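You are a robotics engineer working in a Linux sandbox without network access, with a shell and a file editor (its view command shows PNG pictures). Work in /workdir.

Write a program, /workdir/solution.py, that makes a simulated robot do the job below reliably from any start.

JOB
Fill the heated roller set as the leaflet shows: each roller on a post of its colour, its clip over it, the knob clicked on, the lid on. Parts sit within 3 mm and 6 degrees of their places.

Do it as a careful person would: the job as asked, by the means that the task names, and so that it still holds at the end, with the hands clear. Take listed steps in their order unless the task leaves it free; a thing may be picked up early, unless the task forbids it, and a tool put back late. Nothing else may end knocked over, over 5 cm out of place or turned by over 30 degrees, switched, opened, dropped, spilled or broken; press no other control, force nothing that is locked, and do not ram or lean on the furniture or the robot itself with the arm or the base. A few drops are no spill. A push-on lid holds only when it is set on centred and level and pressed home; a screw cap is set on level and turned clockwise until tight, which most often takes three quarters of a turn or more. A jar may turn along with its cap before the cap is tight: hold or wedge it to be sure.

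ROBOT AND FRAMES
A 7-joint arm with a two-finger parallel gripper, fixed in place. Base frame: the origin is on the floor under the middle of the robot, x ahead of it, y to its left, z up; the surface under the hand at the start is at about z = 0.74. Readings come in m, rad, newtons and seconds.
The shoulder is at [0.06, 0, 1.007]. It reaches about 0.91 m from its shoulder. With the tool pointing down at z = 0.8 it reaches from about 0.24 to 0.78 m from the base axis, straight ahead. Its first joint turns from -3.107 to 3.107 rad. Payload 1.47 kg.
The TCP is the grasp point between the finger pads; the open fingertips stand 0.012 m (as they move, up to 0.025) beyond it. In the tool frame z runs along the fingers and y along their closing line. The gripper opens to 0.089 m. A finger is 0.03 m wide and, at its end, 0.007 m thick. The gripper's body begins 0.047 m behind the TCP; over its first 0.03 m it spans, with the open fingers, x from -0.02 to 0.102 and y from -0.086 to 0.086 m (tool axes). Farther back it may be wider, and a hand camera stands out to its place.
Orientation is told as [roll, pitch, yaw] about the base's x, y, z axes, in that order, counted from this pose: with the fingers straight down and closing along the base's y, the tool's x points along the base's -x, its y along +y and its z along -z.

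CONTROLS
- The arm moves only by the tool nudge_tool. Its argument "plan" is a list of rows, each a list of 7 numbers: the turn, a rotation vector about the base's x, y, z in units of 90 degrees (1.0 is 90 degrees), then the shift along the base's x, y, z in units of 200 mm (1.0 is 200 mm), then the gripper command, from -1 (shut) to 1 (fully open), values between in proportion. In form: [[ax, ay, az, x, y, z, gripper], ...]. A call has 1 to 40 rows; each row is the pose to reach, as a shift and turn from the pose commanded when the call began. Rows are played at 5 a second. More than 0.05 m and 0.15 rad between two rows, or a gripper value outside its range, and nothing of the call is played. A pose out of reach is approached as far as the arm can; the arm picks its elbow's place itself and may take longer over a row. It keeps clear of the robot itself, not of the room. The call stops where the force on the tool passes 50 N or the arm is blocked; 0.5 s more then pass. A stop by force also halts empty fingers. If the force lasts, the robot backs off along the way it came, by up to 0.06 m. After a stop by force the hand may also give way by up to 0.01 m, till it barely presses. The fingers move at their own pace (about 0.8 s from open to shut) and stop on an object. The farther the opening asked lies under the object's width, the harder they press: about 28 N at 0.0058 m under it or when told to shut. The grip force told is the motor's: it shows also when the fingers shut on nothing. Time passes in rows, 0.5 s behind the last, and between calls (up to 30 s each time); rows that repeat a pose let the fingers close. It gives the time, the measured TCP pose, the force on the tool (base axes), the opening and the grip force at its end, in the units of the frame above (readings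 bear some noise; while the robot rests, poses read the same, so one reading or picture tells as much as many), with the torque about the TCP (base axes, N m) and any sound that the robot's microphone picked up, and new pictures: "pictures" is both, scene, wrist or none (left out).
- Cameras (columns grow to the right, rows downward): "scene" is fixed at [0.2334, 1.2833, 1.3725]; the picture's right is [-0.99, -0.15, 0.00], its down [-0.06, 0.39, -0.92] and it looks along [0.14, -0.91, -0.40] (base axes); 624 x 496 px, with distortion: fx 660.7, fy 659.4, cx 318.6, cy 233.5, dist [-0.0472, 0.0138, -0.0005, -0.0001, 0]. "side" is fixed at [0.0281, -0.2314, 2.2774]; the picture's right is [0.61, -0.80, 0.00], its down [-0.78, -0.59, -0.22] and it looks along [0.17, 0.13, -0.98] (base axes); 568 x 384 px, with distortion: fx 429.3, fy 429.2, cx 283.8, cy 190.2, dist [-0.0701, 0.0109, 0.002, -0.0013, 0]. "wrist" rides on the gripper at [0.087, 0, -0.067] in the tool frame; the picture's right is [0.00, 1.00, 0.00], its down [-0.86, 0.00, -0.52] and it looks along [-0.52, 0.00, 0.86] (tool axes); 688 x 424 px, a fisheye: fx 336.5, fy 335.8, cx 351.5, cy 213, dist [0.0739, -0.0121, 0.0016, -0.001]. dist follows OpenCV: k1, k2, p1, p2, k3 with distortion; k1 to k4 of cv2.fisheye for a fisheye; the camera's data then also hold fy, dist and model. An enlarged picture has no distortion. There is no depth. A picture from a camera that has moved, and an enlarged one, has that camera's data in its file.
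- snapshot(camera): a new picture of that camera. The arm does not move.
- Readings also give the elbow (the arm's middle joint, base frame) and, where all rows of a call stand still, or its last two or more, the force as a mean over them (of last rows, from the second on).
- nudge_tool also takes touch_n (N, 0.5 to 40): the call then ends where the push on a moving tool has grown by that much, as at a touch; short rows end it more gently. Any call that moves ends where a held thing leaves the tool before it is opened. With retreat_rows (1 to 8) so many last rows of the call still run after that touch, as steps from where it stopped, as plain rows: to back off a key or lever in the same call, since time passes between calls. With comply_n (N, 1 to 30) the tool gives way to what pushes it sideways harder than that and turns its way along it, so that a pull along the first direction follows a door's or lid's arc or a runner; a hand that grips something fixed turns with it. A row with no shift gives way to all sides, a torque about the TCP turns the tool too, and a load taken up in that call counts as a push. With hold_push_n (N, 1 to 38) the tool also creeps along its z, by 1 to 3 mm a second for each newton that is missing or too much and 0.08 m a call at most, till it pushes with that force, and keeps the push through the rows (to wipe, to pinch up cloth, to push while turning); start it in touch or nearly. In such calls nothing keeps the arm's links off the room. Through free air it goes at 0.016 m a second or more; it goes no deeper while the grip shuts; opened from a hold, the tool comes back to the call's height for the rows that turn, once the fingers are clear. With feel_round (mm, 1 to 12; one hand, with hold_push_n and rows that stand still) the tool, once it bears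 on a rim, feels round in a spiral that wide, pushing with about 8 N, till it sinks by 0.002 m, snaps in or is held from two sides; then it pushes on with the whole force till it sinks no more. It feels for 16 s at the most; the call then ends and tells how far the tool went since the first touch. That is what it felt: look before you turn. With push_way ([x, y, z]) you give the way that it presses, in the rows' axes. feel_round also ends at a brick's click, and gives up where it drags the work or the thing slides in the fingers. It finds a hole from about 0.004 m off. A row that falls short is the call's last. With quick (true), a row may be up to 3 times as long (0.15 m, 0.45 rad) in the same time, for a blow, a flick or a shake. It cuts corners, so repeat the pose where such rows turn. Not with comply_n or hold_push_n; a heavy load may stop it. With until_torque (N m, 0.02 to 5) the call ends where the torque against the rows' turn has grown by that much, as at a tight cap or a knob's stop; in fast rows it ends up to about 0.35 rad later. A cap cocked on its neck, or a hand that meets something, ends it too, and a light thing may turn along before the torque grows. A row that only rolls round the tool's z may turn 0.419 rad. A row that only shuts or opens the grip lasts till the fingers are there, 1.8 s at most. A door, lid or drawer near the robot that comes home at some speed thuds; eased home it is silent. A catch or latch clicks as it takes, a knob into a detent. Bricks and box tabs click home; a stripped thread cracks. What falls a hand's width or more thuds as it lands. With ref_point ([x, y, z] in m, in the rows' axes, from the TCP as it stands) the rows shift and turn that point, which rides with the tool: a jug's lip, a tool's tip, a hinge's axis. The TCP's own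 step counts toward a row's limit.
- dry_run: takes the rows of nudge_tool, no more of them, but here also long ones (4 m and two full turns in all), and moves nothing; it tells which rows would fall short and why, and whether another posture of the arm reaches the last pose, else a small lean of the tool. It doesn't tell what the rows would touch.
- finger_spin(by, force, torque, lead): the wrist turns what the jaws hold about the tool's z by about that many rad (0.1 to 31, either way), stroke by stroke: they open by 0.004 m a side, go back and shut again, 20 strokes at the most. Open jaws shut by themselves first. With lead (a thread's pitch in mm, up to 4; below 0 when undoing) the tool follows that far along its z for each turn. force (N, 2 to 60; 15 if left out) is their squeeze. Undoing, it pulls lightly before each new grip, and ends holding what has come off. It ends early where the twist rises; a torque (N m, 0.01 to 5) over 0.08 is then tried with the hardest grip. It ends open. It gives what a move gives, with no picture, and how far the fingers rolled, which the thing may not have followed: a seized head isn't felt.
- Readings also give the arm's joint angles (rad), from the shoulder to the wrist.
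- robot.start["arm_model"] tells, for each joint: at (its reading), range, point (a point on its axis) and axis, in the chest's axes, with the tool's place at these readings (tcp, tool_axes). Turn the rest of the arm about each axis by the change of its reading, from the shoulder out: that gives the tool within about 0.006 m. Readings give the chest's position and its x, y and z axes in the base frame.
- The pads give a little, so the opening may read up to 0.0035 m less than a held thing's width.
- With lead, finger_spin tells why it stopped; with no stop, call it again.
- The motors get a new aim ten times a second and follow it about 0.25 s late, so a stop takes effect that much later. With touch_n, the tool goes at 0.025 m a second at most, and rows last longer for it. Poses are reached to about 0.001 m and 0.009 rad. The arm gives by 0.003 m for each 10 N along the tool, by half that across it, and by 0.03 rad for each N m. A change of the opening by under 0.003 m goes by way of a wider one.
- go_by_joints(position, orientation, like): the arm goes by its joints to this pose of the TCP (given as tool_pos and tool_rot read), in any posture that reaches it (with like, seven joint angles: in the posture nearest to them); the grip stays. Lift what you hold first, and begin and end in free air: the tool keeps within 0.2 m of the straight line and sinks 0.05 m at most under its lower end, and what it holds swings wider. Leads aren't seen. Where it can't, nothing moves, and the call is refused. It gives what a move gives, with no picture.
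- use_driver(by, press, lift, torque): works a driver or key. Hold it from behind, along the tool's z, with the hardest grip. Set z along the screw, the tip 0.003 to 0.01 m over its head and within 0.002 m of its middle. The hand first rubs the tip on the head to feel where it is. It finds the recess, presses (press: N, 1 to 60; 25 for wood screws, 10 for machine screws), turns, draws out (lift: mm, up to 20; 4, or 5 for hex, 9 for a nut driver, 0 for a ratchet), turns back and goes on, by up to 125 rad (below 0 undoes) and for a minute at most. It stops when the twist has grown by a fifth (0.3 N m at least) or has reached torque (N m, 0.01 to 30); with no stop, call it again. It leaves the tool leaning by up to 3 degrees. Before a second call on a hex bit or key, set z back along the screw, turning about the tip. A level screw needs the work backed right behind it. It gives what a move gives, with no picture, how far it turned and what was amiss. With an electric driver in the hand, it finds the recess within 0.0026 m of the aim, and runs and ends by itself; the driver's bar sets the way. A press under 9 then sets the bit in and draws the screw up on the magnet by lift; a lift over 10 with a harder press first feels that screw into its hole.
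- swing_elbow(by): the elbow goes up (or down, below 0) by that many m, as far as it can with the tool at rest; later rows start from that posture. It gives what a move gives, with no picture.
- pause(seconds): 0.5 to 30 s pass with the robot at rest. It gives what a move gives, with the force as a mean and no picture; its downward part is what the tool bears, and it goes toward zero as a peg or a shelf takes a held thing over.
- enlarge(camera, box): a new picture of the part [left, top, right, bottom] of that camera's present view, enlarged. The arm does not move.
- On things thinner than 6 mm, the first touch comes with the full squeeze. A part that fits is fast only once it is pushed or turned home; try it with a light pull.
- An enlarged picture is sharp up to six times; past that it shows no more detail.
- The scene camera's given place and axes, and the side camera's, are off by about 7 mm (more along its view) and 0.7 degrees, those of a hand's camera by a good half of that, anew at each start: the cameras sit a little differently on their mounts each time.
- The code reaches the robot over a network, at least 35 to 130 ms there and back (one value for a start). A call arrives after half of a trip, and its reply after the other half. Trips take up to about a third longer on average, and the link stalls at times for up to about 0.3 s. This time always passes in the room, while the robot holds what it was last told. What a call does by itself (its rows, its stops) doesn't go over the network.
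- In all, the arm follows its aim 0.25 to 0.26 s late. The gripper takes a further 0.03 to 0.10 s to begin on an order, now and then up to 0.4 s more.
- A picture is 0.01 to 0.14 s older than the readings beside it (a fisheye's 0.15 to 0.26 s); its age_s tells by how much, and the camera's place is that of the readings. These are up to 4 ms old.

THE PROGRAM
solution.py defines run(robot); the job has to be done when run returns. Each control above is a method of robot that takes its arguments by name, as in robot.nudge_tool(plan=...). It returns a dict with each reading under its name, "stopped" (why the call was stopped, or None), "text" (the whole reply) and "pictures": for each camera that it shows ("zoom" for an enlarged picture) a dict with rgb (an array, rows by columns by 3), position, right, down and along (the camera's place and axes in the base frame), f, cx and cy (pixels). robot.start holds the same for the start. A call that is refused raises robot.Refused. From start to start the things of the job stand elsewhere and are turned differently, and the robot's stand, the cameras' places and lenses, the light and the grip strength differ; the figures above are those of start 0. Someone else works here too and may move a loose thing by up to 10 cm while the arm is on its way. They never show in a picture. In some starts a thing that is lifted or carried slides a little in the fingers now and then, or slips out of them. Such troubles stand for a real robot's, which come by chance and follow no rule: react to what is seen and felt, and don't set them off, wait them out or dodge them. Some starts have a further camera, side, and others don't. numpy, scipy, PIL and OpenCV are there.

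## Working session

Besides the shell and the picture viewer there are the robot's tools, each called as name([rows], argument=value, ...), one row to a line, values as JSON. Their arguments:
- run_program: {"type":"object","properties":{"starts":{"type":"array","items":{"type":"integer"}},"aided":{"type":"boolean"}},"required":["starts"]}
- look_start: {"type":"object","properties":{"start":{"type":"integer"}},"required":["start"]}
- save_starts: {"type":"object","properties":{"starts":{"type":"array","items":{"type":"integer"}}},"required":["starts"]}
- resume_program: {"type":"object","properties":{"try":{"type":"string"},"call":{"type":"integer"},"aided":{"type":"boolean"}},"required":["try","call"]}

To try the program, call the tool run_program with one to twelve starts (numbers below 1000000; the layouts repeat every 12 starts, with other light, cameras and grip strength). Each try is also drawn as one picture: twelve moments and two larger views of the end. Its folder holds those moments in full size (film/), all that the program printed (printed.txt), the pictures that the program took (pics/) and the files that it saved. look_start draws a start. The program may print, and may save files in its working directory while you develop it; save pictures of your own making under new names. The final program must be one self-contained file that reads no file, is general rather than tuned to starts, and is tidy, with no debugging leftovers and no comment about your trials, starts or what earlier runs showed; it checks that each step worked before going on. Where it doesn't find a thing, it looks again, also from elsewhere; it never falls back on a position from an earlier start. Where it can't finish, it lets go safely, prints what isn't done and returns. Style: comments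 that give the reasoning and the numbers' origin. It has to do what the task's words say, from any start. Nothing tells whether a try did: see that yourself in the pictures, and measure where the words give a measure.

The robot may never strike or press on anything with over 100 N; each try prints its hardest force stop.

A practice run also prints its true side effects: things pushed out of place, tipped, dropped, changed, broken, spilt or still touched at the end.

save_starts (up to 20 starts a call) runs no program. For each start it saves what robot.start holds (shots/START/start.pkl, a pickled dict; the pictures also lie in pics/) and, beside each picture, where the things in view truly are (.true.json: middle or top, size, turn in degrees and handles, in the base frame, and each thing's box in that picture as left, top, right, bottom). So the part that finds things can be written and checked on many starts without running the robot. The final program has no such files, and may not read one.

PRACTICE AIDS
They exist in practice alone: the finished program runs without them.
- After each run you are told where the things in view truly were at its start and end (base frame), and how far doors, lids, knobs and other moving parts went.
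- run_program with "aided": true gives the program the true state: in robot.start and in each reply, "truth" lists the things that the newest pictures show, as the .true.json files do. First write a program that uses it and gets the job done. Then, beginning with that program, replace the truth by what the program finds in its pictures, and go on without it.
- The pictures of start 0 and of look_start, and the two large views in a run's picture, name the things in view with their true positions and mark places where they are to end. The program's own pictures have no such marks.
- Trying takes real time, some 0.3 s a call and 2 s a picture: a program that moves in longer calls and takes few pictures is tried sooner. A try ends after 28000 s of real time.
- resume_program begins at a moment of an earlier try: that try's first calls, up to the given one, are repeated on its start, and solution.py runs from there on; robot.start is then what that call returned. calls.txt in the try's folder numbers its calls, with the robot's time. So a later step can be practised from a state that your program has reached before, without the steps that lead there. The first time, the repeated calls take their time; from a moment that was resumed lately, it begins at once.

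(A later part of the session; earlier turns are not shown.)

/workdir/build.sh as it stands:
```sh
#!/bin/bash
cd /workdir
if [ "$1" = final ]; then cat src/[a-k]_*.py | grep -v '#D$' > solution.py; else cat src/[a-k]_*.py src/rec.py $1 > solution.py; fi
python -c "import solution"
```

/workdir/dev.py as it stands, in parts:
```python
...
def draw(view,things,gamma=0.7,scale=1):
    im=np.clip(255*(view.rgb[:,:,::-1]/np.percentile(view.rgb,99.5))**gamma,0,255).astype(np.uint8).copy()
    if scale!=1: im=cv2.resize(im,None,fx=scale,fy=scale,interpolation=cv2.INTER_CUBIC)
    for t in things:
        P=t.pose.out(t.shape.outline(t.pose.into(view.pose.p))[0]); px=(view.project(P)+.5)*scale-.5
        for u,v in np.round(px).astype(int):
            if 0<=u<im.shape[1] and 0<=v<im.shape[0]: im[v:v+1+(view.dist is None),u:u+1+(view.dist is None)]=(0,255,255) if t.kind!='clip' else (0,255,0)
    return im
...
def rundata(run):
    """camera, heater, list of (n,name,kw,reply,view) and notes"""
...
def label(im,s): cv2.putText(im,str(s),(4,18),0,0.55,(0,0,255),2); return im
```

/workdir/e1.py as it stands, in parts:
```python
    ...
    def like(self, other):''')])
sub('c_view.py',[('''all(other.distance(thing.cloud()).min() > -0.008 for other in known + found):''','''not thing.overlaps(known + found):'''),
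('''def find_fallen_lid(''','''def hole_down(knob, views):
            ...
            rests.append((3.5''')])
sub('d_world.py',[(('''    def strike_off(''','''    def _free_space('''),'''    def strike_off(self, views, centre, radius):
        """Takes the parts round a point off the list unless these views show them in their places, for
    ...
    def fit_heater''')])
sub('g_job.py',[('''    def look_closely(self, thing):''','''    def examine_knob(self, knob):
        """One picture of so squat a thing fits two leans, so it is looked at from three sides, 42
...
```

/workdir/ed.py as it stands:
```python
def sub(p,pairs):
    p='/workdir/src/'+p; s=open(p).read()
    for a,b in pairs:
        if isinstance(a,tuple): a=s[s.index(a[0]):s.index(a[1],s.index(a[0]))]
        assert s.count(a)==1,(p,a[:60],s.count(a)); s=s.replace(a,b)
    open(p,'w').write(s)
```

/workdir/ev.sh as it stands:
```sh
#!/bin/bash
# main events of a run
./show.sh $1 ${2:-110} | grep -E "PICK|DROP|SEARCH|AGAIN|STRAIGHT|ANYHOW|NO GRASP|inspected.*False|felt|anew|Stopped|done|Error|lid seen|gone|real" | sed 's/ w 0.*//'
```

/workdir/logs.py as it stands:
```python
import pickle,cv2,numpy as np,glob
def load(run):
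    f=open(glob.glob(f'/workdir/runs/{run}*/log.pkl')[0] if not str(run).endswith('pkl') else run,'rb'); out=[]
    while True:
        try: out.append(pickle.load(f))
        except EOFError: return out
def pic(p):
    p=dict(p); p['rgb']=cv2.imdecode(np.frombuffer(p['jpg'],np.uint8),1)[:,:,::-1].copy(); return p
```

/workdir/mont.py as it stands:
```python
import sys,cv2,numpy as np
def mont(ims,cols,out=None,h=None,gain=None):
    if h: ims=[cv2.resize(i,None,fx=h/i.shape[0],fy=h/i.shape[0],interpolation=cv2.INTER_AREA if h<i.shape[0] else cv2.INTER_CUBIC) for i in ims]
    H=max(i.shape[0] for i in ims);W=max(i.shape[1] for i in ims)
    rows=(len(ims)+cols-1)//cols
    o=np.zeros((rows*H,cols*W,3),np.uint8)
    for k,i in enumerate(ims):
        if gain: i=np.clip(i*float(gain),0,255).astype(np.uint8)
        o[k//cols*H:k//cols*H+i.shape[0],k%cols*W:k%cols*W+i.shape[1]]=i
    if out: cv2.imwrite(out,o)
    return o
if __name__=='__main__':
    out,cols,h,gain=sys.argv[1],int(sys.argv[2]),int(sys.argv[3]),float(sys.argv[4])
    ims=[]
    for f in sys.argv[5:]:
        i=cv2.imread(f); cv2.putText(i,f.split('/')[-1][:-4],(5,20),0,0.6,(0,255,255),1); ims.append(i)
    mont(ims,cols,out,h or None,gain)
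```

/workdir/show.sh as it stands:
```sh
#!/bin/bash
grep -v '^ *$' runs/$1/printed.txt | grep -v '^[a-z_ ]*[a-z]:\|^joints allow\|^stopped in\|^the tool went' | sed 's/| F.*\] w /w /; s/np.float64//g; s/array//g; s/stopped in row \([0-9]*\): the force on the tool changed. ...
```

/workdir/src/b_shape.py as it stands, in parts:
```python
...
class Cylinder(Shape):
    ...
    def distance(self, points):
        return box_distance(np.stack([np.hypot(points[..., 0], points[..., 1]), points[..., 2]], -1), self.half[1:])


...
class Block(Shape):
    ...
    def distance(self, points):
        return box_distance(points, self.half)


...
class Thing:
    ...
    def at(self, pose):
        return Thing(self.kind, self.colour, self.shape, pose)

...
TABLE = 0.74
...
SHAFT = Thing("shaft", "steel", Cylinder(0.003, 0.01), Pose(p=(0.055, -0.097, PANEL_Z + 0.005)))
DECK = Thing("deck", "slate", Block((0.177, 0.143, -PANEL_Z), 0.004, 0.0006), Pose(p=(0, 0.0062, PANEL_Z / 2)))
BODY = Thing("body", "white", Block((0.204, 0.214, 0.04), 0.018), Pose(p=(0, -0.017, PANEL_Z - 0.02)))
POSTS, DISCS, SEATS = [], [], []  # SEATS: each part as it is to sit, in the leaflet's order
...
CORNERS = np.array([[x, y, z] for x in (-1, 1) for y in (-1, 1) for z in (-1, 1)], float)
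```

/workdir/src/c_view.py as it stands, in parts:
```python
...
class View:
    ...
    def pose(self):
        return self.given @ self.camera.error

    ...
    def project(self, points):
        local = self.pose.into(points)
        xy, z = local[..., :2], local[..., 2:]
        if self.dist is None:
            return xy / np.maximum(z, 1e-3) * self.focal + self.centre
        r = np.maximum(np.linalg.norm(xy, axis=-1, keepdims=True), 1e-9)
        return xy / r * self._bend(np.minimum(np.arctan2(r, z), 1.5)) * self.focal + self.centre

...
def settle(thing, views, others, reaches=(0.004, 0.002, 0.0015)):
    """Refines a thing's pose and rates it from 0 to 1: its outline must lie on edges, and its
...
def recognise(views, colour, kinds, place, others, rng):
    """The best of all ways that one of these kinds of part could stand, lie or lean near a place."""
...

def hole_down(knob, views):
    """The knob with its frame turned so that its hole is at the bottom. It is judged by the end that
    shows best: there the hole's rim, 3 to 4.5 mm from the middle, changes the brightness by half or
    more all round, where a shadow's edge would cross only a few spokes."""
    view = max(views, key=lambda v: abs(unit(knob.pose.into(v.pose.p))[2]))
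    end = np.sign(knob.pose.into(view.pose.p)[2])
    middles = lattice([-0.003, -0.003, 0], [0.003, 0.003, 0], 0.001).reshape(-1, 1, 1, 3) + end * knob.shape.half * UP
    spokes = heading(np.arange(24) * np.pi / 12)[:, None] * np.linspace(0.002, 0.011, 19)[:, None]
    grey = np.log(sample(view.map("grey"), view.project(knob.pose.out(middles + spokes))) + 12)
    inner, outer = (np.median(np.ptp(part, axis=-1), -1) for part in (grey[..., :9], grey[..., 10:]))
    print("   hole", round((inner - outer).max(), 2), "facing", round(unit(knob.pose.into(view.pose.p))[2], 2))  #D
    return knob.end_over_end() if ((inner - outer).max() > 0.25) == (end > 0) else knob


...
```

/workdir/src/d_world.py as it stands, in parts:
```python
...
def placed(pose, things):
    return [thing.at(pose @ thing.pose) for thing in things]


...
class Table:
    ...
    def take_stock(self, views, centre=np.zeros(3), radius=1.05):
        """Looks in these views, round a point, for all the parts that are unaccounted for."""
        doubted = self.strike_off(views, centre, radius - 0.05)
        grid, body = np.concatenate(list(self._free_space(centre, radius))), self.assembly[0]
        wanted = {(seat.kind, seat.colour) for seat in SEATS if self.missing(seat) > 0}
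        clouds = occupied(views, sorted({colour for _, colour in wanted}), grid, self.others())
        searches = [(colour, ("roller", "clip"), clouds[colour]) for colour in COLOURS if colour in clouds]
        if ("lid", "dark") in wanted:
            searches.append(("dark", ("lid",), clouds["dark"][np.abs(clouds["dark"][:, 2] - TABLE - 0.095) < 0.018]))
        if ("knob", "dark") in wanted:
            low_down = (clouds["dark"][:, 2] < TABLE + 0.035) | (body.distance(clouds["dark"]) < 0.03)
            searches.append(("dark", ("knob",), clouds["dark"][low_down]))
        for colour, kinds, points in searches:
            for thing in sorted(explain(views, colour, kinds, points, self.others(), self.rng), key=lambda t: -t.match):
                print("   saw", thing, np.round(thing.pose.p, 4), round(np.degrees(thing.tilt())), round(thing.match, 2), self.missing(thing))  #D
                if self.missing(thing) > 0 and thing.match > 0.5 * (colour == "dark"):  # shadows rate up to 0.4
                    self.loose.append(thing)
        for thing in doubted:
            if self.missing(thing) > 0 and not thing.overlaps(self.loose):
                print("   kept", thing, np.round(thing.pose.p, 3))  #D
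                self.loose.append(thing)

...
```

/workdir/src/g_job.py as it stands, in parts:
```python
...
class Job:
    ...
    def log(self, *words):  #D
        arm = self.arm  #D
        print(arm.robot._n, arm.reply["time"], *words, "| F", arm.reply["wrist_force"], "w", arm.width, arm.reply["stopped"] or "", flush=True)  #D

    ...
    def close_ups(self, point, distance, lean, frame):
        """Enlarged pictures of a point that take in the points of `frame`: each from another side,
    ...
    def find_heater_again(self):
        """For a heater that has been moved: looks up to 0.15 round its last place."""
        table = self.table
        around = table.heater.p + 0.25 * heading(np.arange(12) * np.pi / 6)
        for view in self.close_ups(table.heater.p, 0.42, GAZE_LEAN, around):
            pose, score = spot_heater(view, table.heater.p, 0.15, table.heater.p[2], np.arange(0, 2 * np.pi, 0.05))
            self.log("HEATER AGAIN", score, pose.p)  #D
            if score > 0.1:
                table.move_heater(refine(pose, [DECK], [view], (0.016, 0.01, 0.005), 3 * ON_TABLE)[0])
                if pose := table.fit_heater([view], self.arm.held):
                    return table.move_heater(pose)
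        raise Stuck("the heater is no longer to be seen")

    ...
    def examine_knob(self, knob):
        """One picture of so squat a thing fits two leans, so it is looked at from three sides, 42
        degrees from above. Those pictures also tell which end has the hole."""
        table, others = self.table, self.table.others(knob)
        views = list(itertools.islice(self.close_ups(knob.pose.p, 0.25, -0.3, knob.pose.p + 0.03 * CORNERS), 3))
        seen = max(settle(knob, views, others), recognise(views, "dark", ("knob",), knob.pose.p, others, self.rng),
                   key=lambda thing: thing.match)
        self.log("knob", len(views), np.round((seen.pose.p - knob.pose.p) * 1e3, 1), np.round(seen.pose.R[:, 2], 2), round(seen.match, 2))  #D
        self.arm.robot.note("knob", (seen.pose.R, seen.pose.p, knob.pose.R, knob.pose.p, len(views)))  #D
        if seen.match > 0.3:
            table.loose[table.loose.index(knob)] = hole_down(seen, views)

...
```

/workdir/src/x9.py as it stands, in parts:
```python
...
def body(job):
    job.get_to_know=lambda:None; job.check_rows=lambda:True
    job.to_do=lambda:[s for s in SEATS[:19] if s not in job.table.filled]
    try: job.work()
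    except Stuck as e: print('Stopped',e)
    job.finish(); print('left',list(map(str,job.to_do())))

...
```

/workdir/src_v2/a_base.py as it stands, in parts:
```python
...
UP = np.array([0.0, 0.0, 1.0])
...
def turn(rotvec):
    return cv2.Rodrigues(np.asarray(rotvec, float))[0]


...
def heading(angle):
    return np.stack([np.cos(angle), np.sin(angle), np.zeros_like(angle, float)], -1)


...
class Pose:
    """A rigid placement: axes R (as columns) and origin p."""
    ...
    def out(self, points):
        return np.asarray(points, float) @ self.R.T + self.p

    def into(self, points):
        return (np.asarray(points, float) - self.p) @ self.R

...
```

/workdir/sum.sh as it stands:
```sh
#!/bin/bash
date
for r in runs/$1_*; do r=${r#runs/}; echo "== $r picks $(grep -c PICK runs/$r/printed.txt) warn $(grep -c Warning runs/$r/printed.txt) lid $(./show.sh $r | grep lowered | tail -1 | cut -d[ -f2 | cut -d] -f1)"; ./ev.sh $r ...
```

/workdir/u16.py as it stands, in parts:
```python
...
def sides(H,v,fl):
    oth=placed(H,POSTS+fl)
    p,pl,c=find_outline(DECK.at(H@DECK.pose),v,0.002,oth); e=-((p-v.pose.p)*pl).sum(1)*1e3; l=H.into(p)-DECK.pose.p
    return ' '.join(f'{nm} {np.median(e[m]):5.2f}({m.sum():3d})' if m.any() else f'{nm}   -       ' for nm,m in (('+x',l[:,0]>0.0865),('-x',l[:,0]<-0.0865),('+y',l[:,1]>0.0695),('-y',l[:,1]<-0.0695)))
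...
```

```bash
cd /workdir && export OMP_NUM_THREADS=1 OPENBLAS_NUM_THREADS=1; for r in 028 029 030; do echo == $r; ./show.sh ${r}_start34 130 | grep -v "via\|heater\|down \[\|shut"; done
cat > u35.py <<'E'
from dev import *
rows=[]
for run in sys.argv[1:]:
    L,cam,H,V,N=rundata(run)
    for n,kw,r,i in N:
        if kw=='knob':
            k=SEATS[-2].at(Pose(r[0],r[1])); vs=V[i-r[4]:i]
            ims=[label(cv2.resize(draw(v,[k]),(200,200),interpolation=cv2.INTER_AREA),run[:3]+run[9:]+':'+str(v.n)) for v in vs]
            for im,v in zip(ims,vs):
                for e,c in((1,(0,255,0)),(-1,(0,255,255))): cv2.polylines(im,[np.int32(v.project(k.pose.out(0.015*heading(np.arange(40)*np.pi/20)+0.009*e*UP))*200/v.width*16)],True,c,1,cv2.LINE_AA,4)
            rows.append(np.hstack((ims+[ims[0]*0]*3)[:3]))
if len(rows)%2: rows.append(rows[0]*0)
cv2.imwrite('v/a.png',np.vstack([np.hstack(rows[i:i+2]) for i in range(0,len(rows),2)]))
E
python u35.py 028_start34 029_start34 030_start34
```

```text
== 028
11 855.6 knob 3 [-1.2 -0.9 -0.9] [0.61 0.   0.79] 0.6 w 0.0886 
   hole 0.1 facing 1.0
11 855.6 PICK knob [ 0.288 -0.39   0.753] tilt 38 hand 22 cost 3.16 0.046 w 0.0886 
16 866.4 look [ 0.3 -0.3 -0.5] [ 0.4 22.2  1. ] 0.74 w 0.046 
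28 882.6 knob 3 [-0.4  0.4  1.4] [-0.38  0.01  0.92] 0.86 w 0.0885 
   hole 0.01 facing 0.71
28 882.6 PICK knob [ 0.288 -0.39   0.754] tilt 23 hand 23 cost 1.2 0.046 w 0.0885 
33 893.6 look [0.3 0.1 0.7] [-0.4 -1.8 -0.1] 0.78 w 0.0465 
36 898.5 landing ((0.26), (0.055), ([ 0.407, -0.157,  0.789])) w 0.0296 
40 902.3 in hand [ 0.6 -0.   1. ] [ 0.   0.5 -0. ] 0.97 w 0.0296 
41 907.4 lowered [ 0.5 -0.2  6.4]  w 0.0296 TOUCH
42 910.2 felt [ 1.4  0.8 -0.7] snap w 0.0296 stopped in row 6: it sank and bears again, or is held from two sides; the commanded p
left []
== 029
11 1067.5 knob 3 [-0.2  0.1 -0. ] [-0.08  0.09  0.99] 0.0 w 0.0886 
11 1067.5 PICK knob [ 0.289 -0.389  0.754] tilt 7 hand 7 cost 0.98 0.046 w 0.0886 
16 1077.1 look [-0.  0.  0.] [-0. -0. -0.] 0.0 w 0.0462 
16 1077.1 SEARCH [ 0.28935279 -0.38875483  0.75404165] w 0.0462 
   saw knob [ 0.4452 -0.1388  0.7948] 81 0.51 1
   saw knob [ 0.4737 -0.1788  0.7949] 0 0.32 0
39 1107.1 knob 3 [14.7 11.7 -8.7] [0.15 0.03 0.99] 0.27 w 0.0886 
39 1107.1 NO GRASP knob w 0.0886 
39 1107.1 SEARCH [ 0.44523232 -0.1388402   0.79482579] w 0.0886 
   saw knob [0.5152 0.1457 0.7631] 82 0.67 1
61 1135.2 knob 3 [-0.1  2.6 -0.7] [ 0.86 -0.5   0.01] 0.71 w 0.0886 
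   hole 0.01 facing 0.66
61 1135.2 PICK knob [0.515 0.148 0.762] tilt 89 hand 29 cost 3.81 0.046 w 0.0886 
66 1145.0 look [-0.6  0.4 -0.1] [-0.2 -0.4  0. ] 0.95 w 0.046 
69 1150.0 landing ((2.1), (0.055), ([ 0.407, -0.157,  0.789])) w 0.0298 
74 1156.3 in hand [ 0.3  0.1 -0.3] [-0.1 -0.2 -0.2] 0.98 w 0.0298 
75 1161.7 lowered [ 1.2 -0.2  6.7]  w 0.0298 TOUCH
76 1165.4 felt [ 1.9  0.6 -0.8] snap w 0.0298 stopped in row 6: it sank and bears again, or is held from two sides; the commanded 
left []
== 030
11 1244.5 knob 3 [-33.7  10.4  18. ] [-0.13 -0.35  0.93] 0.01 w 0.0886 
11 1244.5 PICK knob [ 0.289 -0.389  0.754] tilt 7 hand 7 cost 0.98 0.046 w 0.0886 
16 1254.2 look [-0.  0.  0.] [-0. -0. -0.] 0.0 w 0.0462 
16 1254.2 SEARCH [ 0.28935279 -0.38875483  0.75404165] w 0.0462 
   saw knob [ 0.4455 -0.1394  0.7945] 82 0.5 1
   saw knob [ 0.4574 -0.1856  0.8017] 87 0.31 0
39 1283.2 knob 3 [ 13.7  12.7 -12.3] [0.15 0.   0.99] 0.36 w 0.0886 
   hole 0.32 facing 0.88
39 1283.2 NO GRASP knob w 0.0886 
39 1283.2 SEARCH [ 0.45926317 -0.12671882  0.78215632] w 0.0886 
   saw knob [0.515  0.1487 0.7619] 88 0.77 1
61 1313.4 knob 3 [-0.  -0.5  0.5] [ 0.01 -1.    0.03] 0.86 w 0.0886 
   hole 0.02 facing 0.64
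61 1313.4 PICK knob [0.515 0.148 0.762] tilt 89 hand 14 cost 5.62 0.046 w 0.0886 
66 1322.1 look [ 0.2 -2.1  1.7] [-1.2 -0.  -0. ] 0.87 w 0.0457 
69 1327.0 landing ((4.42), None, ([0.457, 0.269, 0.764])) w 0.0296 
74 1332.5 in hand [-0.8  0.   1.4] [-0.   0.2 -0.1] 1.0 w 0.0296 
75 1339.0 lowered [-0.5  1.1  1.2]  w 0.0296 TOUCH
90 1356.8 knob 3 [-3.4  5.3 -8.3] [-0.  0.  1.] 0.92 w 0.0891 
   hole 0.01 facing 0.78
90 1356.8 PICK knob [0.453 0.276 0.757] tilt 0 hand 0 cost 1.59 0.046 w 0.0891 
95 1366.3 look [ 0.1 -0.4 -0.4] [ 0. -0.  0.] 0.9 w 0.046 
98 1370.9 landing ((0.24), (0.055), ([ 0.407, -0.157,  0.789])) w 0.0299 
103 1375.0 in hand [ 0.9  0.  -0.1] [-0.   0.2  0. ] 0.97 w 0.0299 
104 1380.4 lowered [ 1.5  0.5 -0.6] snap w 0.0299 TOUCH
left []
```

View /workdir/v/a.png

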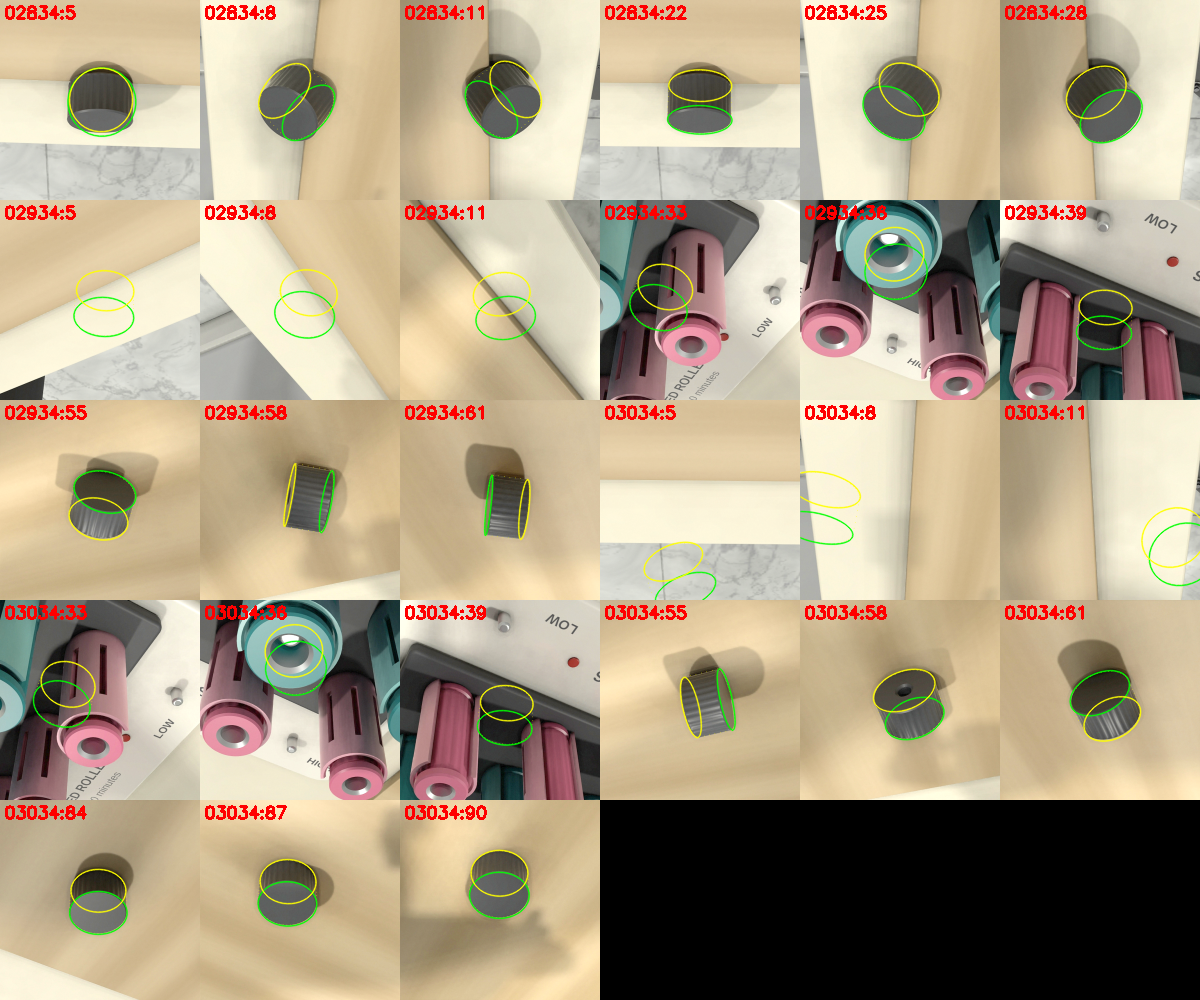

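```bash
cd /workdir && export OMP_NUM_THREADS=1 OPENBLAS_NUM_THREADS=1 && cat > e2.py <<'E'
from ed import sub
sub('c_view.py',[('''def hole_down(knob, views):''','''def fit_knob(knob, views, others, rng):
    """The knob in close-ups from several sides. Its shadow blurs its silhouette, so every lean is
    tried against the edges."""
    place = recognise(views, "dark", ("knob",), knob.pose.p, others, rng).pose.p
    leans = [np.eye(3)] + [turn(tilt * heading(way)) for tilt in (0.5, 1.0, 1.5) for way in np.arange(7) * 0.9]
    guesses = [knob] + [knob.at(Pose(R, place)) for R in leans]
    return max((settle(guess, views, others, (0.004, 0.003, 0.002, 0.0015)) for guess in guesses), key=lambda t: t.match)


def hole_down(knob, views):''')])
sub('g_job.py',[(('''        table, others = self.table, self.table.others(knob)''','''        self.log("knob"'''),'''        table = self.table
        views = list(itertools.islice(self.close_ups(knob.pose.p, 0.25, -0.3, knob.pose.p + 0.03 * CORNERS), 3))
        seen = fit_knob(knob, views, table.others(knob), self.rng)
''')])
sub('d_world.py',[('''            low_down = (clouds["dark"][:, 2] < TABLE + 0.035) | (body.distance(clouds["dark"]) < 0.03)
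            searches.append(("dark", ("knob",), clouds["dark"][low_down]))''','''            dark = clouds["dark"]  # on the table or the panel: the deck is as dark as the knob
            on_panel = (body.distance(dark) < 0.03) & (self.heater.into(dark)[:, 1] < -DECK.shape.half[1])
            searches.append(("dark", ("knob",), dark[(dark[:, 2] < TABLE + 0.035) | on_panel]))''')])
E
python e2.py; cat > u36.py <<'E'
from dev import *
for run in sys.argv[1:]:
    L,cam,H,V,N=rundata(run)
    others=[t for t in placed(H,[BODY,SHAFT]+POSTS+SEATS[:18]+DISCS)]
    for n,kw,r,i in N:
        if kw=='knob':
            k=SEATS[-2].at(Pose(r[2],r[3])); vs=V[i-r[4]:i]
            for seed in range(2):
                t0=time.time(); s=fit_knob(k,vs,others,np.random.default_rng(seed)); print(run,n,s.pose.p*1e3,s.pose.R[:,2],round(s.match,2),round(time.time()-t0,1))
E
python u36.py 028_start34 029_start34 030_start34
```

```text
028_start34 11 [ 287.95 -389.67  754.47] [-0.43 -0.    0.9 ] 0.81 0.7
028_start34 11 [ 287.99 -389.75  754.42] [-0.42 -0.01  0.91] 0.81 0.5
028_start34 28 [ 288.05 -389.45  754.59] [-0.43  0.    0.9 ] 0.81 0.6
028_start34 28 [ 288.05 -389.46  754.57] [-0.43  0.    0.9 ] 0.81 0.5
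029_start34 11 [ 288.67 -388.75  754.36] [-0.08  0.08  0.99] 0.0 0.5
029_start34 11 [ 288.67 -388.75  754.36] [-0.08  0.08  0.99] 0.0 0.4
029_start34 39 [ 464.04 -127.13  776.7 ] [-0.99 -0.1   0.13] 0.44 1.0
029_start34 39 [ 459.84 -129.61  783.57] [ 0.12 -0.99  0.12] 0.38 0.9
029_start34 61 [515.17 148.3  762.43] [ 0.86 -0.51  0.02] 0.74 0.6
029_start34 61 [515.22 148.27 762.44] [ 0.86 -0.51  0.03] 0.73 0.4
030_start34 11 [ 252.1  -395.61  758.82] [-0.7   0.    0.72] 0.03 0.5
030_start34 11 [ 237.55 -397.61  749.85] [-0.98  0.    0.2 ] 0.36 0.4
030_start34 39 [ 459.33 -129.25  789.98] [0.78 0.11 0.62] 0.6 1.0
030_start34 39 [ 459.63 -127.93  783.17] [ 0.13 -0.99  0.06] 0.44 0.9
030_start34 61 [515.04 148.21 762.53] [ 0.01 -1.    0.01] 0.86 0.6
030_start34 61 [515.04 148.21 762.53] [ 0.01 -1.    0.01] 0.86 0.5
030_start34 90 [452.74 275.77 756.72] [-0.  0.  1.] 0.92 0.6
030_start34 90 [452.74 275.77 756.72] [-0.  0.  1.] 0.92 0.5
```

```bash
cd /workdir && export OMP_NUM_THREADS=1 OPENBLAS_NUM_THREADS=1 && python - <<'E'
from ed import sub
sub('g_job.py',[('if seen.match > 0.3:\n            table.loose[','if seen.match > 0.5:\n            table.loose[')])
E
./build.sh
for d in runs/01[2-8]_* runs/02[67]_*; do r=$(basename $d); ./ev.sh $r | awk -v r=$r '/PICK/{p=$4" "$5; n++} /DROPPED/{print r, p, $0}'; done | cut -c1-110; ls -d runs/01[2-8]_* runs/02[67]_* | wc -l
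```

```text
012_start0 purple roller 108 185.8 DROPPED [0.534 0.432 0.92 ] thud
012_start5 purple roller 65 112.6 DROPPED [0.229 0.496 0.949] 
013_start1 pink clip 536 901.4 DROPPED [0.158 0.472 0.923] thud
013_start1 lid [0.697 673 1064.9 DROPPED [0.697 0.123 0.998] snap
013_start1 lid [0.699 731 1130.3 DROPPED [0.698 0.123 0.996] snap
013_start10 pink roller 373 594.5 DROPPED [ 0.457 -0.04   0.947] thud
013_start3 pink clip 937 1451.1 DROPPED [0.214 0.454 0.935] thud
013_start3 pink clip 1042 1592.6 DROPPED [0.214 0.454 0.796] thud
017_start17 purple roller 65 111.2 DROPPED [0.228 0.496 0.95 ] 
017_start23 purple roller 86 143.0 DROPPED [0.485 0.356 0.946] thud
017_start23 pink roller 405 652.3 DROPPED [0.496 0.202 0.948] thudthud
026_start25 teal roller 212 346.9 DROPPED [-0.025  0.558  0.946] 
026_start25 pink roller 378 621.8 DROPPED [0.369 0.319 0.948] thud
026_start26 teal clip 274 466.1 DROPPED [ 0.399 -0.108  0.954] thud
027_start30 purple roller 63 118.7 DROPPED [0.319 0.277 0.948] 
027_start33 purple roller 85 149.0 DROPPED [0.613 0.167 0.949] thud
027_start34 purple clip 126 208.0 DROPPED [0.58  0.295 0.936] 
35
```

run_program(starts=[36,37,38,39,40,46])

```text
start 36: the program ran to its end; ended at 902 s after 576 calls; force stops 0; side effects: none; picture: runs/031_start36/film.png
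truly, at the start (base frame, m): roller heater middle [0.393, -0.057, 0.79], turned 65.0 degrees; small heated roller middle [0.314, 0.38, 0.779], turned -59.0 degrees; small roller clip middle [0.251, -0.304, 0.768], turned 120.0 degrees; small heated roller middle [0.413, 0.221, 0.779], turned -169.0 degrees; small roller clip middle [0.368, -0.4, 0.776], turned -19.0 degrees; small heated roller middle [0.306, 0.184, 0.779], turned 97.0 degrees; small roller clip middle [0.647, -0.186, 0.752], turned -30.0 degrees; medium heated roller middle [0.71, 0.309, 0.771], turned -179.0 degrees; medium roller clip middle [0.447, -0.399, 0.776], turned -48.0 degrees; medium heated roller middle [0.274, 0.079, 0.754], turned -35.0 degrees; medium roller clip middle [0.458, -0.594, 0.768], turned -84.0 degrees; medium heated roller middle [0.482, 0.237, 0.779], turned 17.0 degrees; medium roller clip middle [0.347, -0.53, 0.768], turned -176.0 degrees; large heated roller middle [0.613, 0.28, 0.779], turned 70.0 degrees; large roller clip middle [0.458, 0.475, 0.768], turned -28.0 degrees; large heated roller middle [0.541, 0.451, 0.757], turned 179.0 degrees
truly, at the end (base frame, m): roller heater middle [0.393, -0.057, 0.79], turned 65.0 degrees; small heated roller middle [0.394, -0.123, 0.819], turned 153.0 degrees; small roller clip middle [0.392, -0.123, 0.816], turned 65.0 degrees; small heated roller middle [0.419, -0.068, 0.819], turned 148.0 degrees; small roller clip middle [0.416, -0.067, 0.816], turned 65.0 degrees; small heated roller middle [0.444, -0.014, 0.819], turned 52.0 degrees; small roller clip middle [0.443, -0.013, 0.816], turned -111.0 degrees; medium heated roller middle [0.403, 0.005, 0.819], turned -126.0 degrees; medium roller clip middle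 [0.375, -0.048, 0.816], turned 65.0 degrees; medium heated roller middle [0.353, -0.105, 0.819], turned 73.0 degrees; medium roller clip middle [0.401, 0.005, 0.816], turned 66.0 degrees; medium heated roller middle [0.378, -0.049, 0.819], turned -21.0 degrees; medium roller clip middle [0.351, -0.104, 0.816], turned 65.0 degrees; large heated roller middle [0.357, 0.026, 0.819], turned 35.0 degrees; large roller clip middle [0.305, -0.082, 0.816], turned 66.0 degrees; large heated roller middle [0.307, -0.083, 0.819], turned 22.0 degrees

start 37: the program ran to its end; ended at 1080 s after 707 calls; force stops 0; side effects: none; picture: runs/031_start37/film.png
truly, at the start (base frame, m): roller heater middle [0.432, 0.305, 0.79], turned -38.0 degrees; small heated roller middle [0.106, 0.636, 0.771], turned 128.0 degrees; small roller clip middle [0.615, 0.002, 0.776], turned 124.0 degrees; small heated roller middle [0.11, 0.454, 0.779], turned 24.0 degrees; small roller clip middle [0.549, 0.218, 0.752], turned 49.0 degrees; small heated roller middle [0.075, 0.39, 0.771], turned -108.0 degrees; small roller clip middle [0.457, -0.01, 0.768], turned 142.0 degrees; medium heated roller middle [0.229, 0.494, 0.779], turned 129.0 degrees; medium roller clip middle [0.808, -0.029, 0.755], turned -153.0 degrees; medium heated roller middle [-0.022, 0.559, 0.771], turned 84.0 degrees; medium roller clip middle [0.396, 0.078, 0.768], turned 142.0 degrees; medium heated roller middle [0.096, 0.694, 0.771], turned -66.0 degrees; medium roller clip middle [0.686, -0.139, 0.755], turned -83.0 degrees; large heated roller middle [0.345, 0.553, 0.779], turned 42.0 degrees; large roller clip middle [0.227, 0.26, 0.757], turned -132.0 degrees; large heated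 roller middle [0.244, 0.648, 0.779], turned 174.0 degrees
truly, at the end (base frame, m): roller heater middle [0.432, 0.305, 0.79], turned -39.0 degrees; small heated roller middle [0.462, 0.245, 0.819], turned 58.0 degrees; small roller clip middle [0.371, 0.323, 0.816], turned -39.0 degrees; small heated roller middle [0.415, 0.282, 0.819], turned -56.0 degrees; small roller clip middle [0.464, 0.247, 0.816], turned 143.0 degrees; small heated roller middle [0.368, 0.32, 0.819], turned 178.0 degrees; small roller clip middle [0.417, 0.283, 0.816], turned -39.0 degrees; medium heated roller middle [0.443, 0.318, 0.819], turned 65.0 degrees; medium roller clip middle [0.398, 0.357, 0.816], turned 141.0 degrees; medium heated roller middle [0.396, 0.355, 0.819], turned 63.0 degrees; medium roller clip middle [0.446, 0.32, 0.816], turned -39.0 degrees; medium heated roller middle [0.49, 0.28, 0.819], turned -129.0 degrees; medium roller clip middle [0.493, 0.283, 0.816], turned 141.0 degrees; large heated roller middle [0.474, 0.358, 0.819], turned 19.0 degrees; large roller clip middle [0.523, 0.323, 0.816], turned -39.0 degrees; large heated roller middle [0.428, 0.395, 0.819], turned 136.0 degrees

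start 38: the program ran to its end; ended at 1025 s after 658 calls; force stops 0; side effects: none; picture: runs/031_start38/film.png
truly, at the start (base frame, m): roller heater middle [0.493, -0.049, 0.79], turned -91.0 degrees; small heated roller middle [0.282, 0.228, 0.771], turned -74.0 degrees; small roller clip middle [0.268, -0.335, 0.768], turned -25.0 degrees; small heated roller middle [0.265, 0.016, 0.771], turned 20.0 degrees; small roller clip middle [0.33, -0.444, 0.776], turned -152.0 degrees; small heated roller middle [0.488, 0.445, 0.771], turned -153.0 degrees; small roller clip middle [0.485, -0.56, 0.752], turned 173.0 degrees; medium heated roller middle [0.665, 0.303, 0.754], turned -86.0 degrees; medium roller clip middle [0.303, -0.095, 0.768], turned 56.0 degrees; medium heated roller middle [0.668, 0.235, 0.771], turned -40.0 degrees; medium roller clip middle [0.273, -0.428, 0.768], turned 89.0 degrees; medium heated roller middle [0.587, 0.08, 0.772], turned 141.0 degrees; medium roller clip middle [0.572, -0.233, 0.776], turned -113.0 degrees; large heated roller middle [0.721, 0.309, 0.771], turned 12.0 degrees; large roller clip middle [0.422, 0.084, 0.772], turned 154.0 degrees; large heated roller middle [0.305, 0.445, 0.771], turned -93.0 degrees
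truly, at the end (base frame, m): roller heater middle [0.492, -0.049, 0.79], turned -91.0 degrees; small heated roller middle [0.464, -0.049, 0.819], turned -106.0 degrees; small roller clip middle [0.464, -0.109, 0.816], turned -91.0 degrees; small heated roller middle [0.463, -0.109, 0.819], turned 134.0 degrees; small roller clip middle [0.465, -0.049, 0.816], turned -91.0 degrees; small heated roller middle [0.465, 0.012, 0.819], turned -141.0 degrees; small roller clip middle [0.467, 0.013, 0.816], turned -91.0 degrees; medium heated roller middle [0.508, -0.11, 0.819], turned 70.0 degrees; medium roller clip middle [0.51, -0.11, 0.816], turned -93.0 degrees; medium heated roller middle [0.509, -0.049, 0.819], turned -15.0 degrees; medium roller clip middle [0.511, -0.049, 0.816], turned -91.0 degrees; medium heated roller middle [0.51, 0.011, 0.819], turned -132.0 degrees; medium roller clip middle [0.513, 0.011, 0.816], turned -91.0 degrees; large heated roller middle [0.559, -0.11, 0.819], turned -68.0 degrees; large roller clip middle [0.565, 0.01, 0.816], turned -91.0 degrees; large heated roller middle [0.561, 0.01, 0.819], turned -144.0 degrees

start 39: the program ran to its end; ended at 1024 s after 657 calls; force stops 0; side effects: none; picture: runs/031_start39/film.png
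truly, at the start (base frame, m): roller heater middle [0.523, 0.347, 0.79], turned 36.0 degrees; small heated roller middle [0.285, 0.644, 0.779], turned -136.0 degrees; small roller clip middle [0.368, 0.215, 0.768], turned -64.0 degrees; small heated roller middle [0.284, 0.259, 0.771], turned -40.0 degrees; small roller clip middle [0.729, -0.075, 0.776], turned -163.0 degrees; small heated roller middle [0.179, 0.757, 0.771], turned 121.0 degrees; small roller clip middle [0.787, -0.085, 0.752], turned -144.0 degrees; medium heated roller middle [0.187, 0.424, 0.779], turned 41.0 degrees; medium roller clip middle [0.622, 0.026, 0.776], turned 149.0 degrees; medium heated roller middle [0.369, 0.706, 0.754], turned -46.0 degrees; medium roller clip middle [0.309, 0.307, 0.768], turned 88.0 degrees; medium heated roller middle [0.033, 0.619, 0.771], turned 175.0 degrees; medium roller clip middle [0.492, 0.158, 0.768], turned 162.0 degrees; large heated roller middle [0.307, 0.414, 0.779], turned 47.0 degrees; large roller clip middle [0.414, 0.629, 0.768], turned -163.0 degrees; large heated roller middle [0.132, 0.532, 0.779], turned 175.0 degrees
truly, at the end (base frame, m): roller heater middle [0.519, 0.343, 0.79], turned 38.0 degrees; small heated roller middle [0.583, 0.357, 0.819], turned 177.0 degrees; small roller clip middle [0.536, 0.322, 0.816], turned 38.0 degrees; small heated roller middle [0.537, 0.321, 0.819], turned -101.0 degrees; small roller clip middle [0.488, 0.287, 0.816], turned 39.0 degrees; small heated roller middle [0.489, 0.284, 0.819], turned 114.0 degrees; small roller clip middle [0.582, 0.359, 0.816], turned -142.0 degrees; medium heated roller middle [0.462, 0.32, 0.819], turned 21.0 degrees; medium roller clip middle [0.461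, 0.322, 0.816], turned 38.0 degrees; medium heated roller middle [0.557, 0.393, 0.819], turned -160.0 degrees; medium roller clip middle [0.507, 0.359, 0.816], turned 38.0 degrees; medium heated roller middle [0.508, 0.357, 0.819], turned 145.0 degrees; medium roller clip middle [0.556, 0.396, 0.816], turned 37.0 degrees; large heated roller middle [0.477, 0.397, 0.819], turned 15.0 degrees; large roller clip middle [0.429, 0.364, 0.816], turned 37.0 degrees; large heated roller middle [0.431, 0.361, 0.819], turned 98.0 degrees

start 40: the program ran to its end; ended at 919 s after 586 calls; force stops 0; side effects: none; picture: runs/031_start40/film.png
truly, at the start (base frame, m): roller heater middle [0.521, 0.313, 0.79], turned 42.0 degrees; small heated roller middle [0.389, 0.216, 0.771], turned 132.0 degrees; small roller clip middle [0.91, -0.062, 0.768], turned -117.0 degrees; small heated roller middle [0.211, 0.659, 0.771], turned -110.0 degrees; small roller clip middle [0.827, -0.148, 0.768], turned -63.0 degrees; small heated roller middle [0.267, 0.37, 0.779], turned 164.0 degrees; small roller clip middle [0.619, 0.152, 0.776], turned 150.0 degrees; medium heated roller middle [0.107, 0.583, 0.771], turned 72.0 degrees; medium roller clip middle [0.717, 0.175, 0.776], turned -103.0 degrees; medium heated roller middle [0.548, 0.508, 0.771], turned -145.0 degrees; medium roller clip middle [0.477, 0.143, 0.768], turned 62.0 degrees; medium heated roller middle [0.196, 0.598, 0.779], turned -146.0 degrees; medium roller clip middle [0.67, 0.108, 0.776], turned -164.0 degrees; large heated roller middle [0.276, 0.523, 0.779], turned -72.0 degrees; large roller clip middle [0.476, 0.675, 0.768], turned -106.0 degrees; large heated roller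 middle [0.368, 0.643, 0.779], turned -78.0 degrees
truly, at the end (base frame, m): roller heater middle [0.521, 0.313, 0.79], turned 42.0 degrees; small heated roller middle [0.54, 0.293, 0.819], turned 159.0 degrees; small roller clip middle [0.494, 0.254, 0.816], turned 42.0 degrees; small heated roller middle [0.585, 0.332, 0.819], turned -124.0 degrees; small roller clip middle [0.584, 0.333, 0.816], turned 41.0 degrees; small heated roller middle [0.495, 0.252, 0.819], turned 163.0 degrees; small roller clip middle [0.539, 0.295, 0.816], turned 42.0 degrees; medium heated roller middle [0.554, 0.366, 0.819], turned 53.0 degrees; medium roller clip middle [0.553, 0.369, 0.816], turned 42.0 degrees; medium heated roller middle [0.465, 0.286, 0.819], turned -119.0 degrees; medium roller clip middle [0.464, 0.288, 0.816], turned 42.0 degrees; medium heated roller middle [0.509, 0.326, 0.819], turned -150.0 degrees; medium roller clip middle [0.508, 0.329, 0.816], turned 41.0 degrees; large heated roller middle [0.52, 0.404, 0.819], turned -62.0 degrees; large roller clip middle [0.519, 0.406, 0.816], turned 42.0 degrees; large heated roller middle [0.431, 0.323, 0.819], turned -133.0 degrees

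start 46: the program ran to its end; ended at 964 s after 601 calls; force stops 0; side effects: none; picture: runs/031_start46/film.png
truly, at the start (base frame, m): roller heater middle [0.487, -0.1, 0.79], turned -88.0 degrees; small heated roller middle [0.32, 0.307, 0.779], turned -120.0 degrees; small roller clip middle [0.398, -0.6, 0.768], turned -41.0 degrees; small heated roller middle [0.334, 0.403, 0.771], turned 74.0 degrees; small roller clip middle [0.406, -0.509, 0.776], turned 99.0 degrees; small heated roller middle [0.286, -0.004, 0.771], turned 70.0 degrees; small roller clip middle [0.437, -0.234, 0.752], turned -10.0 degrees; medium heated roller middle [0.436, 0.435, 0.771], turned 96.0 degrees; medium roller clip middle [0.493, -0.241, 0.768], turned -5.0 degrees; medium heated roller middle [0.419, 0.193, 0.779], turned 101.0 degrees; medium roller clip middle [0.339, -0.077, 0.768], turned 164.0 degrees; medium heated roller middle [0.262, 0.218, 0.771], turned -77.0 degrees; medium roller clip middle [0.418, -0.367, 0.776], turned 27.0 degrees; large heated roller middle [0.31, 0.088, 0.779], turned -41.0 degrees; large roller clip middle [0.578, 0.293, 0.776], turned 118.0 degrees; large heated roller middle [0.488, 0.221, 0.779], turned -174.0 degrees
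truly, at the end (base frame, m): roller heater middle [0.486, -0.1, 0.79], turned -89.0 degrees; small heated roller middle [0.458, -0.101, 0.819], turned 123.0 degrees; small roller clip middle [0.461, -0.101, 0.816], turned -89.0 degrees; small heated roller middle [0.456, -0.04, 0.819], turned -43.0 degrees; small roller clip middle [0.458, -0.04, 0.816], turned -88.0 degrees; small heated roller middle [0.459, -0.161, 0.819], turned -30.0 degrees; small roller clip middle [0.461, -0.161, 0.816], turned 92.0 degrees; medium heated roller middle [0.505, -0.16, 0.819], turned 67.0 degrees; medium roller clip middle [0.506, -0.1, 0.816], turned -89.0 degrees; medium heated roller middle [0.503, -0.1, 0.819], turned 22.0 degrees; medium roller clip middle [0.504, -0.04, 0.816], turned -89.0 degrees; medium heated roller middle [0.501, -0.04, 0.819], turned -126.0 degrees; medium roller clip middle [0.508, -0.16, 0.816], turned -88.0 degrees; large heated roller middle [0.555, -0.158, 0.819], turned -162.0 degrees; large roller clip middle [0.558, -0.158, 0.816], turned -90.0 degrees; large heated roller middle [0.554, -0.098, 0.819], turned -53.0 degrees
```

```bash
cd /workdir && export OMP_NUM_THREADS=1 OPENBLAS_NUM_THREADS=1 && ./sum.sh 031; for d in runs/031_*; do ./show.sh $(basename $d) 100 | grep -E " knob [0-9]|hole|doubted|kept|snap" | cut -c1-70 | head -8; done
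```

```text
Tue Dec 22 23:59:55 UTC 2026
== 031_start36 picks 20 warn 0 lid 0.8 0.2 0.6
156 264.0 felt [0.1 1.3 0.2] 
446 746.0 felt [-2.7  1.2  0.2] 
All done.
== 031_start37 picks 27 warn 0 lid 1.  1.3 0.3
83 139.5   anew 0.0 0.97 [ 17.5 -48.2  -0. ]
321 544.0 felt [-1.4  1.5  0.3] 
330 554.8 STRAIGHTEN 1.3221147200414747
410 690.0   anew 0.25 0.86 [  0.   -2.5 -13.8]
638 1004.4 DROPPED [0.696 0.123 0.993] snapthud
639 1005.4 SEARCH [0.6965 0.123  0.9926]
All done.
== 031_start38 picks 23 warn 0 lid 0.  1.9 0.3
121 206.3   anew 0.49 0.5 [-0.1 -0.9 -2.3]
163 271.0   anew 0.45 0.46 [ 0.1 -1.  -0.7]
207 342.8   anew 0.47 0.23 [-1.5 -1.5 -1.4]
229 379.5   anew 0.0 0.0 [-14.9 -34.8 -13.8]
229 379.5 SEARCH [0.66595544 0.303454   0.75437917]
491 834.8 felt [-0.6  0.7  0.1] 
499 843.6 STRAIGHTEN 1.03691401162289
537 879.9 STRAIGHTEN 1.7360007789483844
593 950.2 STRAIGHTEN 2.964560423462036
All done.
== 031_start39 picks 22 warn 0 lid  1.3  0.6 -0.9
127 212.8 DROPPED [0.474 0.417 0.935] thud
142 229.1 inspected purple clip -0.06 False
154 241.6 inspected purple clip 0.0 False
166 254.0 inspected purple clip 0.06 False
166 254.0 SEARCH [0.4738 0.4169 0.935 ]
209 317.1   anew 0.45 0.46 [ 0.4 -0.1 -1.3]
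218 350.3 felt [-3.5 -0.7 -0.3] thud
242 406.7 felt [-1.4 -2.5 -0.3] thud
250 415.5 STRAIGHTEN 3.61688484753737
289 479.1   anew 0.21 0.16 [ 3.4 -3.8 -9.3]
388 640.4 felt [ 1.   0.5 -0. ] thud
All done.
== 031_start40 picks 21 warn 0 lid -1.   0.5 -0.1
162 270.7   anew 0.21 0.15 [ 0.3 -0.4  1.7]
401 672.8 felt [0.1 0.7 0.8] 
All done.
== 031_start46 picks 22 warn 0 lid -1.3 -2.   0.4
130 225.0 felt [-1.3  0.3  0.7] 
145 246.2   anew 0.3 0.31 [ 0.5 -0.5 -0.5]
196 356.0 felt [1.8 1.1 0.2] 
271 476.8   anew 0.0 0.0 [ -2.  -21.1  -2.5]
271 476.8 SEARCH [ 0.49277062 -0.2434082   0.77006361]
426 730.2 felt [ 2.3 -0.5 -0.3] 
All done.
501 807.0 knob 3 [-0.3  0.2  0. ] [-0.  0.  1.] 0.9 w 0.0889 
   hole 0.0 facing 0.76
516 834.9 felt [-1.1 -0.7 -0.3] snap w 0.0302 stopped in row 6: it san
569 893.8 lowered [-0.3 -0.4  0.7] snap w 0.0159 TOUCH
574 900.0 lowered [0.8 0.2 0.6] snap w 0.0 TOUCH
576 935.5 knob 3 [-0.8 -0.1  0.8] [-0.  0.  1.] 0.9 w 0.0888 
   hole 0.0 facing 0.73
590 961.5 felt [-1.3  0.1 -0.9] snap w 0.0299 stopped in row 6: it san
638 1004.4 DROPPED [0.696 0.123 0.993] snapthud w 0.0 
700 1072.7 lowered [ 0.2 -0.6  2.2] snapthud w 0.0161 TOUCH
705 1078.3 lowered [1.  1.3 0.3] snapthud w 0.0 
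572 918.9 knob 3 [-0.3  0.1 -0.6] [ 0. -0.  1.] 0.89 w 0.0887 
   hole 0.01 facing 0.74
585 941.6 lowered [ 0.6 -0.2  0.2] snap w 0.0296 TOUCH
651 1017.4 lowered [ 0.5 -1.6  0.9] snap w 0.016 TOUCH
656 1023.6 lowered [0.  1.9 0.3] snap w 0.0001 TOUCH
585 933.0 knob 3 [-0.3 -0.1 -0.1] [-0.  0.  1.] 0.9 w 0.0888 
   hole 0.01 facing 0.74
598 956.8 lowered [-1.4 -0.1  0.1] thudsnap w 0.03 
650 1015.0 lowered [ 0.6 -0.6  1.5] thudsnap w 0.0159 
655 1021.7 lowered [ 1.3  0.6 -0.9] thudsnap w 0.0 
509 815.7 knob 3 [-0.2  0.   0.9] [-0.  0.  1.] 0.87 w 0.0892 
   hole 0.0 facing 0.76
523 843.5 felt [-0.6 -0.4  1.6] snap w 0.0296 stopped in row 6: it san
579 909.3 lowered [ 0.2 -0.1  1.3] snap w 0.07 TOUCH
584 916.5 lowered [-1.   0.5 -0.1] snap w 0.0 
526 862.0 knob 3 [-0.3 -0.  -1. ] [-0.42 -0.04  0.91] 0.81 w 0.0887 
   hole 0.03 facing 0.91
541 896.5 felt [1.4 0.7 0.7] snap w 0.0295 stopped in row 6: it sank a
594 955.6 lowered [0.4 1.4 1.3] snap w 0.016 TOUCH
599 961.7 lowered [-1.3 -2.   0.4] snap w 0.0001 
```

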